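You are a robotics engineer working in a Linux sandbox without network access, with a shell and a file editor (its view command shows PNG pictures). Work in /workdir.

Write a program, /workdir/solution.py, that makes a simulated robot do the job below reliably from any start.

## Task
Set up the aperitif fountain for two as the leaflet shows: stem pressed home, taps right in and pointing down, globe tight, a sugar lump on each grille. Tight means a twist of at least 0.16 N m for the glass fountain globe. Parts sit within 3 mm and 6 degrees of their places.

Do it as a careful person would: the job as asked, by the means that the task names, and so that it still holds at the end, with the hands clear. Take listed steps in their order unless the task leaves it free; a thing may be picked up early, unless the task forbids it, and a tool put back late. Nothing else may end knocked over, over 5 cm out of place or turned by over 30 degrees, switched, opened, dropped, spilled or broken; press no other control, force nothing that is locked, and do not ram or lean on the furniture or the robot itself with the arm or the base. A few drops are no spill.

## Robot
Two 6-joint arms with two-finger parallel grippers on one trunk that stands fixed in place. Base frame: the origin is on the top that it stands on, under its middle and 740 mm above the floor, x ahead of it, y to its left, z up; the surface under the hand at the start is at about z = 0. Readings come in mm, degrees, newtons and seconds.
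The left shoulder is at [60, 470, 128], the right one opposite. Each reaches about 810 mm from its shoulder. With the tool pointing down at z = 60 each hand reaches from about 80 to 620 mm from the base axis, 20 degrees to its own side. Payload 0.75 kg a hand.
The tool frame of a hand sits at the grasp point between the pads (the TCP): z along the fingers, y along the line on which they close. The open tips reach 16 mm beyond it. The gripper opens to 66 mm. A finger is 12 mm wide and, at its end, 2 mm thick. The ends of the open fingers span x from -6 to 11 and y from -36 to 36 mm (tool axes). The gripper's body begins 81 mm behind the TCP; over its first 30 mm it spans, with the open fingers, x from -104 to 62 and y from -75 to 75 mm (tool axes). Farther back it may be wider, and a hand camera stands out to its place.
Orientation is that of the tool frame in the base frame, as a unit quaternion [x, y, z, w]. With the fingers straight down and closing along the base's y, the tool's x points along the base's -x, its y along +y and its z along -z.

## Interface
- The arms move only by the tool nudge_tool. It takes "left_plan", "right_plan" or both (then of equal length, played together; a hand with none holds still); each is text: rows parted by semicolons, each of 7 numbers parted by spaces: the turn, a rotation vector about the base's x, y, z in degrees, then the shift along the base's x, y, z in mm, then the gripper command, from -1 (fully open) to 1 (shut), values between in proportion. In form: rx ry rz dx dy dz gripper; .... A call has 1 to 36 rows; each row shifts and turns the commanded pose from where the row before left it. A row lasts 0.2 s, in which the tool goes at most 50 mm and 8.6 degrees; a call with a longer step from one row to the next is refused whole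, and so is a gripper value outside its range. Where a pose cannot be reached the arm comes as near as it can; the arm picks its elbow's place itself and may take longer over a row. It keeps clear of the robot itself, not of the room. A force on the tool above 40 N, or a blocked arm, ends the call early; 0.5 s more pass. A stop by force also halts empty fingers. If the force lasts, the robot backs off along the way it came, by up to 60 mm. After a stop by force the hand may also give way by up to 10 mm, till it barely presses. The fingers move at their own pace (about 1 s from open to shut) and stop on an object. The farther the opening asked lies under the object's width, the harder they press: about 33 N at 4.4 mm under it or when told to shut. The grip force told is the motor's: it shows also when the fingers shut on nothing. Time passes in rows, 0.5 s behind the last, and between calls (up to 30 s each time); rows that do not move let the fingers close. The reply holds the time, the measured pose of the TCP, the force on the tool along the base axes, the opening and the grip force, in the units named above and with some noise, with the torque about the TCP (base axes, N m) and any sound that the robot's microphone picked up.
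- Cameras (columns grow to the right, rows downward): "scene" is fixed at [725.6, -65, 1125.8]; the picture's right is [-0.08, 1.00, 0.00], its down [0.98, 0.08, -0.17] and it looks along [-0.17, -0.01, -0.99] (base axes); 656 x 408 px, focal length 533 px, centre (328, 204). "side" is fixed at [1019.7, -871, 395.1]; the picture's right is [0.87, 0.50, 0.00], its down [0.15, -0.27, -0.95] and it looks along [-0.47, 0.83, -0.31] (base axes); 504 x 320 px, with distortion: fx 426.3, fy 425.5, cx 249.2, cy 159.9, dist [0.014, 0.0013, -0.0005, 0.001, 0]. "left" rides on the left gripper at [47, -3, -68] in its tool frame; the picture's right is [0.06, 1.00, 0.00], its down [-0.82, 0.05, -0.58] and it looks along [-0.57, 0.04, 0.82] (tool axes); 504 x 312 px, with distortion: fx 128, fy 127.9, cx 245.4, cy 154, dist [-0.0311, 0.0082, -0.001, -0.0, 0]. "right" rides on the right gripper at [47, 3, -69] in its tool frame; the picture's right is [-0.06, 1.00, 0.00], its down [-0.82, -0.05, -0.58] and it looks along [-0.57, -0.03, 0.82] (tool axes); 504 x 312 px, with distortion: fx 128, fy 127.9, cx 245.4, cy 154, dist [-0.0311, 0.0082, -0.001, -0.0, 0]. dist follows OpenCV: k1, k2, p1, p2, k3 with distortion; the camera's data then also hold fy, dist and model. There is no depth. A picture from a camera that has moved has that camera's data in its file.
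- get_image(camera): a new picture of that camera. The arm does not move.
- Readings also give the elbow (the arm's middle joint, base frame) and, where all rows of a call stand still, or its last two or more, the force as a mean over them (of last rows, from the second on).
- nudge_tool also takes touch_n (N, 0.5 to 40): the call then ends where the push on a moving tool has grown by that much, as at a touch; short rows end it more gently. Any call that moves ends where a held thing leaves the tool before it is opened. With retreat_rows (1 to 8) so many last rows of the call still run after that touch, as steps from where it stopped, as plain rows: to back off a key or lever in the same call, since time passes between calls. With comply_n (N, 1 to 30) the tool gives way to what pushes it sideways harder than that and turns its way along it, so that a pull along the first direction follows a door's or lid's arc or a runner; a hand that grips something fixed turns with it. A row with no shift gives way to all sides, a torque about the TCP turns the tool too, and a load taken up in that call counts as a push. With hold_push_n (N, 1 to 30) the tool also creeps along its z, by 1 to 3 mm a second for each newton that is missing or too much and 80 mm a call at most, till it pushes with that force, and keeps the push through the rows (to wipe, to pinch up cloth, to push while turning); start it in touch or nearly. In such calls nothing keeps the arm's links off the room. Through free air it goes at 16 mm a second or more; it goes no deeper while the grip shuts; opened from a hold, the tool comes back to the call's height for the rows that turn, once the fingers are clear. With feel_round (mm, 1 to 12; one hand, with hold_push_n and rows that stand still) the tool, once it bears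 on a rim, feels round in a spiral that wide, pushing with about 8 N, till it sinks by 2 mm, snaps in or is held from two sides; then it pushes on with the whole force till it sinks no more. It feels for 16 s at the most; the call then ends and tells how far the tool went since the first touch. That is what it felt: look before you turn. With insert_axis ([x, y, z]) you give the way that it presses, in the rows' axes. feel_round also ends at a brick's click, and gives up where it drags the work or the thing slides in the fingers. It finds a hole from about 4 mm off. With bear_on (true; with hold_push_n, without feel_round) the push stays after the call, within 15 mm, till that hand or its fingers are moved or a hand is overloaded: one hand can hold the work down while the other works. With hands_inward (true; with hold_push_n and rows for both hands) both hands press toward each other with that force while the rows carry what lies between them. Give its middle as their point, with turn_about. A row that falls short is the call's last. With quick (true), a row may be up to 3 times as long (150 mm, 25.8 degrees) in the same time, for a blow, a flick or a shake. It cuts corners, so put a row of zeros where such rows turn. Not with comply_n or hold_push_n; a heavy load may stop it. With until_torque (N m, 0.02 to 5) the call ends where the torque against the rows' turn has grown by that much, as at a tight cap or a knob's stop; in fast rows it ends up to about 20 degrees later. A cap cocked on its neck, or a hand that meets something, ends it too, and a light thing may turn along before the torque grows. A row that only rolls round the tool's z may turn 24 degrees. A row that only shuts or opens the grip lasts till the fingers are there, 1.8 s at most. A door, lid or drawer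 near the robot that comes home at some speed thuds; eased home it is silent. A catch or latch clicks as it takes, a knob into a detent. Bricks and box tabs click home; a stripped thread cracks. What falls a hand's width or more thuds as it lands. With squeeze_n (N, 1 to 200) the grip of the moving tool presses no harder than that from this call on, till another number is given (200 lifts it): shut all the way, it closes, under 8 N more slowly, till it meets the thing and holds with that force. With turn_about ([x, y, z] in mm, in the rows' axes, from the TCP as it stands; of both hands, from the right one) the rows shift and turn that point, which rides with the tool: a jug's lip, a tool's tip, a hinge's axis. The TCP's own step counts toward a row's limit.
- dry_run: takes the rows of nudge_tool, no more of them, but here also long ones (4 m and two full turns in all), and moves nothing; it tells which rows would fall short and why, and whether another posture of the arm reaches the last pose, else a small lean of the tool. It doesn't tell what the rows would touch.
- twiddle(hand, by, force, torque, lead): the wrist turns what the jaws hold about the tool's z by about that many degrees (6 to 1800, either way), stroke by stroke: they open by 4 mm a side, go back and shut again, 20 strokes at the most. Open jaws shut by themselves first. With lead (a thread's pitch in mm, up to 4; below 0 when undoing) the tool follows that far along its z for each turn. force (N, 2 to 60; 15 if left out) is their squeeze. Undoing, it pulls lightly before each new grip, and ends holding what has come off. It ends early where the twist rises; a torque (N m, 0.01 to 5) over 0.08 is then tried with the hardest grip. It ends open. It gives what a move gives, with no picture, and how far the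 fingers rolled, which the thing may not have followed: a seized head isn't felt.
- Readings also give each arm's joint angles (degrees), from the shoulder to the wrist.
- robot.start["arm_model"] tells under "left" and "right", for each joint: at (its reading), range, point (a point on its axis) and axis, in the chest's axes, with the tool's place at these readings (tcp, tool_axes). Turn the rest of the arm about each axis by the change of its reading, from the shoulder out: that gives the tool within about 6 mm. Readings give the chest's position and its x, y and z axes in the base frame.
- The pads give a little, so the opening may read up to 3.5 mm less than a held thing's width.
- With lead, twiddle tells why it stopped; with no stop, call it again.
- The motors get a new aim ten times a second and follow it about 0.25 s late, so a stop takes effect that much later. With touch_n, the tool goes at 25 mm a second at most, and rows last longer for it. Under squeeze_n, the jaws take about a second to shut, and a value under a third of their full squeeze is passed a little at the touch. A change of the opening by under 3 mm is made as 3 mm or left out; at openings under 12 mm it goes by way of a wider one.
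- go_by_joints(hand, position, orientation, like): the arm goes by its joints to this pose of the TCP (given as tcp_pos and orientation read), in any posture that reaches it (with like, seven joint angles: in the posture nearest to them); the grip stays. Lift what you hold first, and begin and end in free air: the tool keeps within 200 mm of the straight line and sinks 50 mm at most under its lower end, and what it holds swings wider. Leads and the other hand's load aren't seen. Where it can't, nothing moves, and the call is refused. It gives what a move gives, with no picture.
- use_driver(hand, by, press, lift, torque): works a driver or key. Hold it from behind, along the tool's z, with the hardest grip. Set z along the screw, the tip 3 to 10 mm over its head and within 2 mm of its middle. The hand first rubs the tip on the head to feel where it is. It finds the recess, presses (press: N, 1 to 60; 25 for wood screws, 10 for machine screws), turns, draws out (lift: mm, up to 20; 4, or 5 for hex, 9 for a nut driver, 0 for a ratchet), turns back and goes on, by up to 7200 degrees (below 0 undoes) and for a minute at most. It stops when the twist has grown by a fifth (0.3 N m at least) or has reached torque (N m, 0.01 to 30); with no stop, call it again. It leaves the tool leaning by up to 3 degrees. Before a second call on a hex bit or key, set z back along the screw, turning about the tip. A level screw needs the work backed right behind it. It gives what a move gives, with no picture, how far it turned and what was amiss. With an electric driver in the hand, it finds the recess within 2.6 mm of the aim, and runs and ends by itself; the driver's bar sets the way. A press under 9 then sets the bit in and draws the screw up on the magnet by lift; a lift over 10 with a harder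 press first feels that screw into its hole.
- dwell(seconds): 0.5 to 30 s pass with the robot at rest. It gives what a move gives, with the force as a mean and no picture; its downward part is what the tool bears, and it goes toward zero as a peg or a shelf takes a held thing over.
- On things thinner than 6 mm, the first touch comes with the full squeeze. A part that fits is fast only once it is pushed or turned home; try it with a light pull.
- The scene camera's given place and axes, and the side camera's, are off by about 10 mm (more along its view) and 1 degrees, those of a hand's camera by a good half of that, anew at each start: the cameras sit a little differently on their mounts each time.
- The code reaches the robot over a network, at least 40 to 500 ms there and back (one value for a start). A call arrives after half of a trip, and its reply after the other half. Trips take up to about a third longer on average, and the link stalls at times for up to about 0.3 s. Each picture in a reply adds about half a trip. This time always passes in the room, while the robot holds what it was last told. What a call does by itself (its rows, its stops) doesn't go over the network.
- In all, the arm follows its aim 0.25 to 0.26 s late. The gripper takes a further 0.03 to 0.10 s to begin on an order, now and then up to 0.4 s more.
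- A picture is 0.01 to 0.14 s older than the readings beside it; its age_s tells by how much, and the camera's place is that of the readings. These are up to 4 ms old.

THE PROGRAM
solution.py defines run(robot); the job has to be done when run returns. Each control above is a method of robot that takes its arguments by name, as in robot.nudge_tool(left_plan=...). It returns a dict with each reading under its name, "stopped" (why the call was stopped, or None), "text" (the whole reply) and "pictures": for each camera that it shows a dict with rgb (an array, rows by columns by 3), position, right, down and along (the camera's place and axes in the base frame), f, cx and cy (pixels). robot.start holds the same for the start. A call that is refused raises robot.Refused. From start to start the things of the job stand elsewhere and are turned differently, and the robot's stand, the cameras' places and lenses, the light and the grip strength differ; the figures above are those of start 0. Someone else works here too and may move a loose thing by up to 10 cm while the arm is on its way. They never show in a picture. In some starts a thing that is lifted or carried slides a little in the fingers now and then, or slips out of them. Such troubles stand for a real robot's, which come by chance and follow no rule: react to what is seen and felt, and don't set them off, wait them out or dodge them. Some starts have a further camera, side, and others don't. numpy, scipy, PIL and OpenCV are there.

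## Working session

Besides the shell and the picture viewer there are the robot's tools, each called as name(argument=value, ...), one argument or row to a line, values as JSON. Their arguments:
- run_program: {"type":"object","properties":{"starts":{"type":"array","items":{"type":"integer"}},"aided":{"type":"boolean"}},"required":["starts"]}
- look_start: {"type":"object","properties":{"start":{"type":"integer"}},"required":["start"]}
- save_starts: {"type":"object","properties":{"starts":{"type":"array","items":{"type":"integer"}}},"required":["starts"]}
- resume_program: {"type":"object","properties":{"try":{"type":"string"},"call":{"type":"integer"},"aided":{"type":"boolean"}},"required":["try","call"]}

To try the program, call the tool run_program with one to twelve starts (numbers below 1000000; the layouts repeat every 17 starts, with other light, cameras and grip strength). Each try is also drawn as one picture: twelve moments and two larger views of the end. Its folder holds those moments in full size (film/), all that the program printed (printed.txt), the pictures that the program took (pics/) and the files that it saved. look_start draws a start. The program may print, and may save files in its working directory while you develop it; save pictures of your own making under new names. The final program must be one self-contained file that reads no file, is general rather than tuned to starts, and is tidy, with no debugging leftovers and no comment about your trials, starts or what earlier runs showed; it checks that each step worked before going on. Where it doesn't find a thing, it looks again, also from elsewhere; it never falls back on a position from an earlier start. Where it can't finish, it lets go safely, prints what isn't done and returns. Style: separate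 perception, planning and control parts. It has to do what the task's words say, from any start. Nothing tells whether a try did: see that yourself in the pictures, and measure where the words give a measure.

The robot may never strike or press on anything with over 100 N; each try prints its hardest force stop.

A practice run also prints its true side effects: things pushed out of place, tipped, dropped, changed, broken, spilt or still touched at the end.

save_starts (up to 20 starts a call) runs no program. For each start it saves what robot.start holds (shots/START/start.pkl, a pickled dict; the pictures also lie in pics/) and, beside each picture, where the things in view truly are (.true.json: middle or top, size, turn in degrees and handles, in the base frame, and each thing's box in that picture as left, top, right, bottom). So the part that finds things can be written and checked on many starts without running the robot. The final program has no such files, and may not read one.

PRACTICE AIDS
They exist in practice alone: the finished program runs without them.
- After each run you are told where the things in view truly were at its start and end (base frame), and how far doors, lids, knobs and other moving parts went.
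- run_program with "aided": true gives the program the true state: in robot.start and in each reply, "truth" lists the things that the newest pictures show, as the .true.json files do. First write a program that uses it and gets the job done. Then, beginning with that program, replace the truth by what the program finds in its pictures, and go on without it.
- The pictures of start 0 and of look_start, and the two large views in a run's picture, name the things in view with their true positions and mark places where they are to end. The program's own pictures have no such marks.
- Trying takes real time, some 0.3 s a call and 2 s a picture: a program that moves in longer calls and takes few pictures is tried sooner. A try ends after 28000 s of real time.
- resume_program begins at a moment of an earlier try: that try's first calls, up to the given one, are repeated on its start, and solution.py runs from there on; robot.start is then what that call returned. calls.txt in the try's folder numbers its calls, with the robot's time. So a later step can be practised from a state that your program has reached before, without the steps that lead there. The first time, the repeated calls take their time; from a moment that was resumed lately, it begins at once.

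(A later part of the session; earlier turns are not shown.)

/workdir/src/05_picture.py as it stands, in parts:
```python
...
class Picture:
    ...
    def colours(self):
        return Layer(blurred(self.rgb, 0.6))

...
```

View /workdir/v/a.jpg

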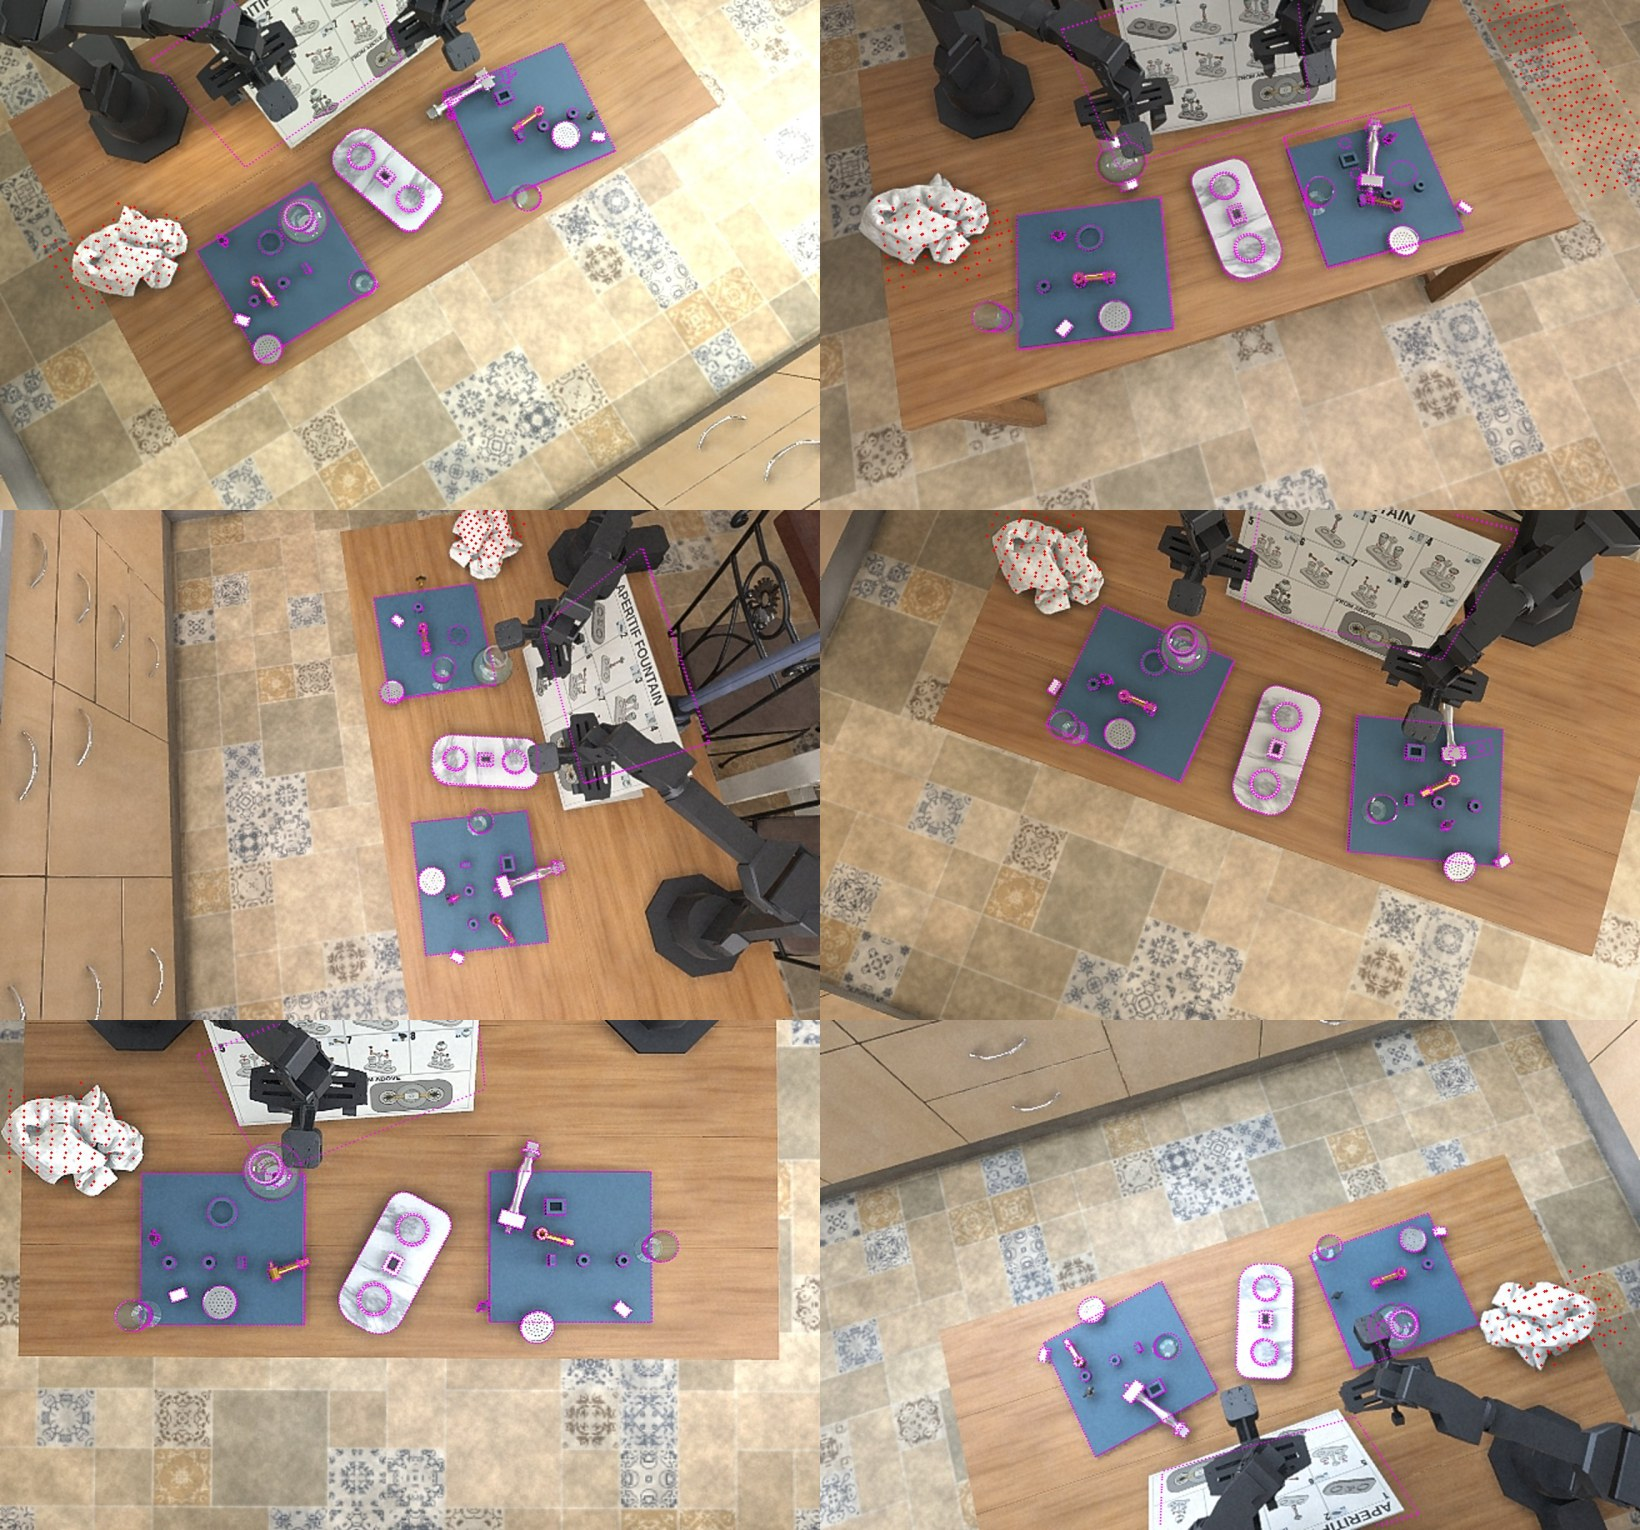

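```bash
cd /workdir
grep -h "^home\|^seen home\|^inside\|Trouble:\|^released" runs/01[2-6]*/trace.txt | cut -c1-170; cat exp/s1.py
```

```text
released [ -10.84   94.8  -116.82   17.62   -3.76   -6.42] [447.0, 37.0, 104.0] -12.00 0 est [444.42 107.63 -16.35] -18.99 17.97 [447.0, 37.0, 19.0] -12.00 0 est [446.89 
released [-4.66 -3.7  -2.86 -0.56  6.54  7.35] [378.0, 50.0, 61.0] 31.00 0 est [377.99  46.83  57.5 ] -4.60 6.55 [447.0, 37.0, 19.0] -12.00 0 est [447.13  35.24  19.14] -
<run_path>.Trouble: the left hand met something
released [ 4.27 -5.97  0.21 -2.13 -1.99 -0.33] [447.0, 36.0, 104.0] -13.00 0 est [447.1   31.78 105.  ] -12.57 2.98 [447.0, 36.0, 19.0] -12.00 0 est [446.37  34.82  19.1 
released [-1.38  2.83  0.81 -1.27  1.06 -0.63] [516.0, 17.0, 66.0] 79.00 17 est [515.19  23.64  61.45] -12.84 1.72 [447.0, 36.0, 19.0] -12.00 0 est [446.61  34.56  19.11]
released [ 4.8   1.98  1.06  2.92 -3.84  0.22] [378.0, 50.0, 61.0] 93.00 0 est [380.16  48.81  61.47] -12.02 4.76 [447.0, 36.0, 19.0] -12.00 0 est [446.6   34.5   19.08] 
released [ 0.85  3.19  1.35  3.8   0.17 -0.37] [516.0, 30.0, 106.0] 177.00 14 est [517.51  27.39 104.69] -11.97 2.28 [447.0, 36.0, 19.0] -12.00 0 est [446.65  34.8   19.1
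released [-0.34 -0.8  -0.08 -2.58  2.85  0.31] [378.0, 50.0, 103.0] -151.00 0 est [376.82  47.57 103.18] -11.27 0.62 [447.0, 36.0, 19.0] -12.00 0 est [446.67  34.83  19.0
released [-0.06  4.48  1.76 -0.01  1.39 -0.75] [518.0, 33.0, 112.0] 168.00 13 est [518.69  31.3  114.28] -12.19 3.17 [447.0, 36.0, 19.0] -12.00 0 est [446.64  34.71  19.0
<run_path>.Trouble: the fingers did not shut on the sugar lump as planned
inside [ 0.92  0.05  6.62 -0.05 -0.36 -0.29]
home [ 1.99 -2.45 -0.46 -0.69 -0.3   0.16] snap
seen home [ 1.08 -8.72 -0.18 -2.53 -0.24  0.45] [447.0, 36.0, 104.0] -12.00 0 est [446.4   31.09 104.65] -11.76 2.60
released [ 0.07 -1.13  0.48 -0.31  0.01  0.13] [447.0, 36.0, 104.0] -12.00 0 est [446.61  35.54 105.39] -12.05 0.36 [447.0, 36.0, 19.0] -12.00 0 est [446.69  36.14  19.12
inside [ 9.8   1.02 -1.82 -0.09  0.19 -0.19]
home [-4.88  6.23 -1.46  0.28  0.14 -0.63] 
seen home [-2.04  4.41  0.47  0.16  2.14  1.  ] [407.0, 40.0, 159.0] 170.00 1 est [406.54  38.34 159.71] 169.00 2.05
released [-0. -0.  0. -0.  0.  0.] [407.0, 40.0, 159.0] 170.00 2 est [405.34  43.81 160.66] 168.00 0.09 [448.0, 33.0, 19.0] -10.00 0 est [446.34  35.53  19.17] -12.22 0.0
<run_path>.Trouble: the right hand finds no way
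inside [-1.    0.37  6.56 -0.    0.07 -0.2 ]
home [-0.89 -0.76  0.77 -0.04 -0.07  0.43] snap
seen home [-0.07 -0.09 -0.16  0.04 -0.17  0.29] [491.0, -6.0, 104.0] 20.00 0 est [491.04  -6.28 104.64] 19.92 0.19
released [ 0.33 -0.03  0.    0.07 -0.4   0.29] [491.0, -7.0, 104.0] 20.00 0 est [491.11  -6.23 104.8 ] 19.96 0.43 [491.0, -7.0, 19.0] 20.00 0 est [491.34  -6.03  19.  ] 1
inside [ 8.92  1.15 -0.54 -0.1   0.11 -0.03]
home [-3.85  0.67 -0.97 -0.22 -0.79 -0.43] 
seen home [-1.47 -0.15  0.14 -0.66  0.15 -0.48] [454.0, -18.0, 160.0] -160.00 1 est [452.59 -19.74 160.31] -160.22 0.73
released [-0.96  0.08  0.15  0.    1.55 -0.6 ] [454.0, -18.0, 159.0] -160.00 2 est [452.42 -19.99 159.46] -160.40 1.74 [493.0, -4.0, 19.0] 19.00 0 est [491.3   -5.91  19.
inside [-0.41 -0.91  8.63 -0.03  0.04  0.12]
home [-0.39 -1.82 -0.85 -0.49  0.55  0.12] 
seen home [ 1.15 -3.73 -0.52 -5.42  0.42  0.25] [426.0, -26.0, 175.0] -161.00 3 est [423.88 -27.16 174.45] -160.34 6.08
released [ 1.36 -1.13  0.85 -0.14 -0.16 -0.81] [426.0, -26.0, 176.0] -161.00 2 est [424.22 -28.29 175.99] -161.47 1.79 [493.0, -4.0, 19.0] 19.00 0 est [491.32  -5.64  19.
inside [-1.1   0.96  5.08  0.02  0.6   0.15]
inside [-0.48 -0.45  7.45  0.03  0.36 -0.18]
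home [ 1.14 -2.59 -0.68 -0.29 -0.68  0.18] snap
seen home [-0.44 -0.39 -0.15  0.21  0.01  0.59] [479.0, -17.0, 104.0] -8.00 0 est [478.59 -17.17 104.61] -9.66 0.18
released [-0.1   0.05 -0.13  0.31 -0.1   0.46] [479.0, -17.0, 104.0] -8.00 0 est [478.87 -16.77 104.65] -9.76 0.29 [479.0, -17.0, 19.0] -10.00 0 est [479.14 -16.46  18.98
inside [11.62  1.73  1.35  0.09  0.36  0.38]
home [-0.32 -1.24  0.79  0.12 -0.17  0.08] 
seen home [-0.34  1.22  1.69 -0.16  0.57 -0.28] [439.0, -9.0, 160.0] 171.00 1 est [437.72 -10.93 161.45] 170.37 0.61
released [-0.34  0.46  1.15 -0.66  1.97  0.14] [439.0, -9.0, 159.0] 171.00 2 est [437.85 -10.35 160.03] 170.78 2.11 [480.0, -16.0, 19.0] -11.00 0 est [478.95 -16.63  19.1
inside [-0.02  1.41  9.98  0.35  0.12 -0.26]
home [-0.39  1.27 -0.48  0.02  0.4  -0.31] 
seen home [ 0.44  0.9  -1.27  0.22  0.14  0.21] [410.0, -6.0, 175.0] -9.00 3 est [409.48  -6.3  173.9 ] 171.22 2.25
released [ 0.55  2.23  0.25  3.85 -0.95  0.9 ] [410.0, -6.0, 176.0] -9.00 2 est [409.52  -6.78 175.41] 171.95 3.28 [480.0, -16.0, 19.0] -11.00 0 est [479.28 -16.28  19.13
inside [ 1.78 -0.34  5.74  0.41 -0.75  0.33]
def main(robot):
    robot.n,w,globe,seat,tr=unpk('/workdir/runs/016_start9/ck/0270_inside.pkl',robot); room=w.room; room.read(robot.start)
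    hand=w.hands[tr.side]; other=OTHER[tr.side]
    plinth=[b for b in room.bodies if b.kind is PLINTH][0]
    say('start',rel(globe,seat),*state(hand))
    hand.push=-3*Z; hand.weight=0
    w.stroke(hand,globe,seat,42); say('stroked',rel(globe,seat),*state(hand),hand.heard)
    w.look(other); say('seen',rel(globe,seat),*true_of(w,globe))
    w.let_go(hand,globe,seat.host); w.look(other); say('let go',rel(globe,seat),*true_of(w,globe))
    w.back_off(hand); w.look(hand.side); w.look(other); say('backed',rel(globe,seat),*true_of(w,globe))
    poses,widths,middles,costs=grips(GLOBE)
    at=seat.pose()@shift(Z*w.height(globe,seat))
    for s in SIDES:
        g,sweep=plan_stroke(Space(room,s,[globe],alone=True),at,poses,costs); say('sweep',s,sweep,float(angle_between(g[:3,2],-Z)),place(g),g[2,0])
    g,sweep=plan_stroke(Space(room,hand.side,[globe],alone=True),at,poses,costs)
    hand.opening=66; hand.travel(at@g@shift(-BACK_OFF*Z)); w.look(hand.side); hand.glide(at@g); hand.settle(at@g,1.5)
    checkpoint(w,'stroke',globe,seat,tr,g,sweep)
    for i in range(14):
        hand.set_jaws(0,8)
        start=seat.pose()@shift(Z*w.height(globe,seat))@g; axis=seat.pose()
        arc=turn_about(place(axis),axis[:3,2],-sweep*np.linspace(0,1,1+sweep//3))@start
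        hand.push=-2*Z; hand.push_point=np.zeros(3)
        path=hand.postures(arc[1:])
        for piece in np.array_split(path,3):
            hand.follow(piece,18,free=False); say('  piece',difference(hand.tool.pose(),arc[-1]).round(1),*state(hand),hand.reply[hand.side+'_gripper_force'],hand.heard)
        hand.relax(); hand.set_jaws(66)
        globe.loosen([0.1,0.1,1,0.1,0.1,0.1]); plinth.loosen([.5,.5,0,0,0,.5])
        hand.follow(hand.postures(arc[::-1]),30)
        w.look(other); w.look(hand.side); say('stroke',i,rel(globe,seat),*true_of(w,globe),*true_of(w,plinth))
        hand.settle(seat.pose()@shift(Z*w.height(globe,seat))@g,1.5)
        if 'crack' in hand.heard: break
    w.back_off(hand)
```

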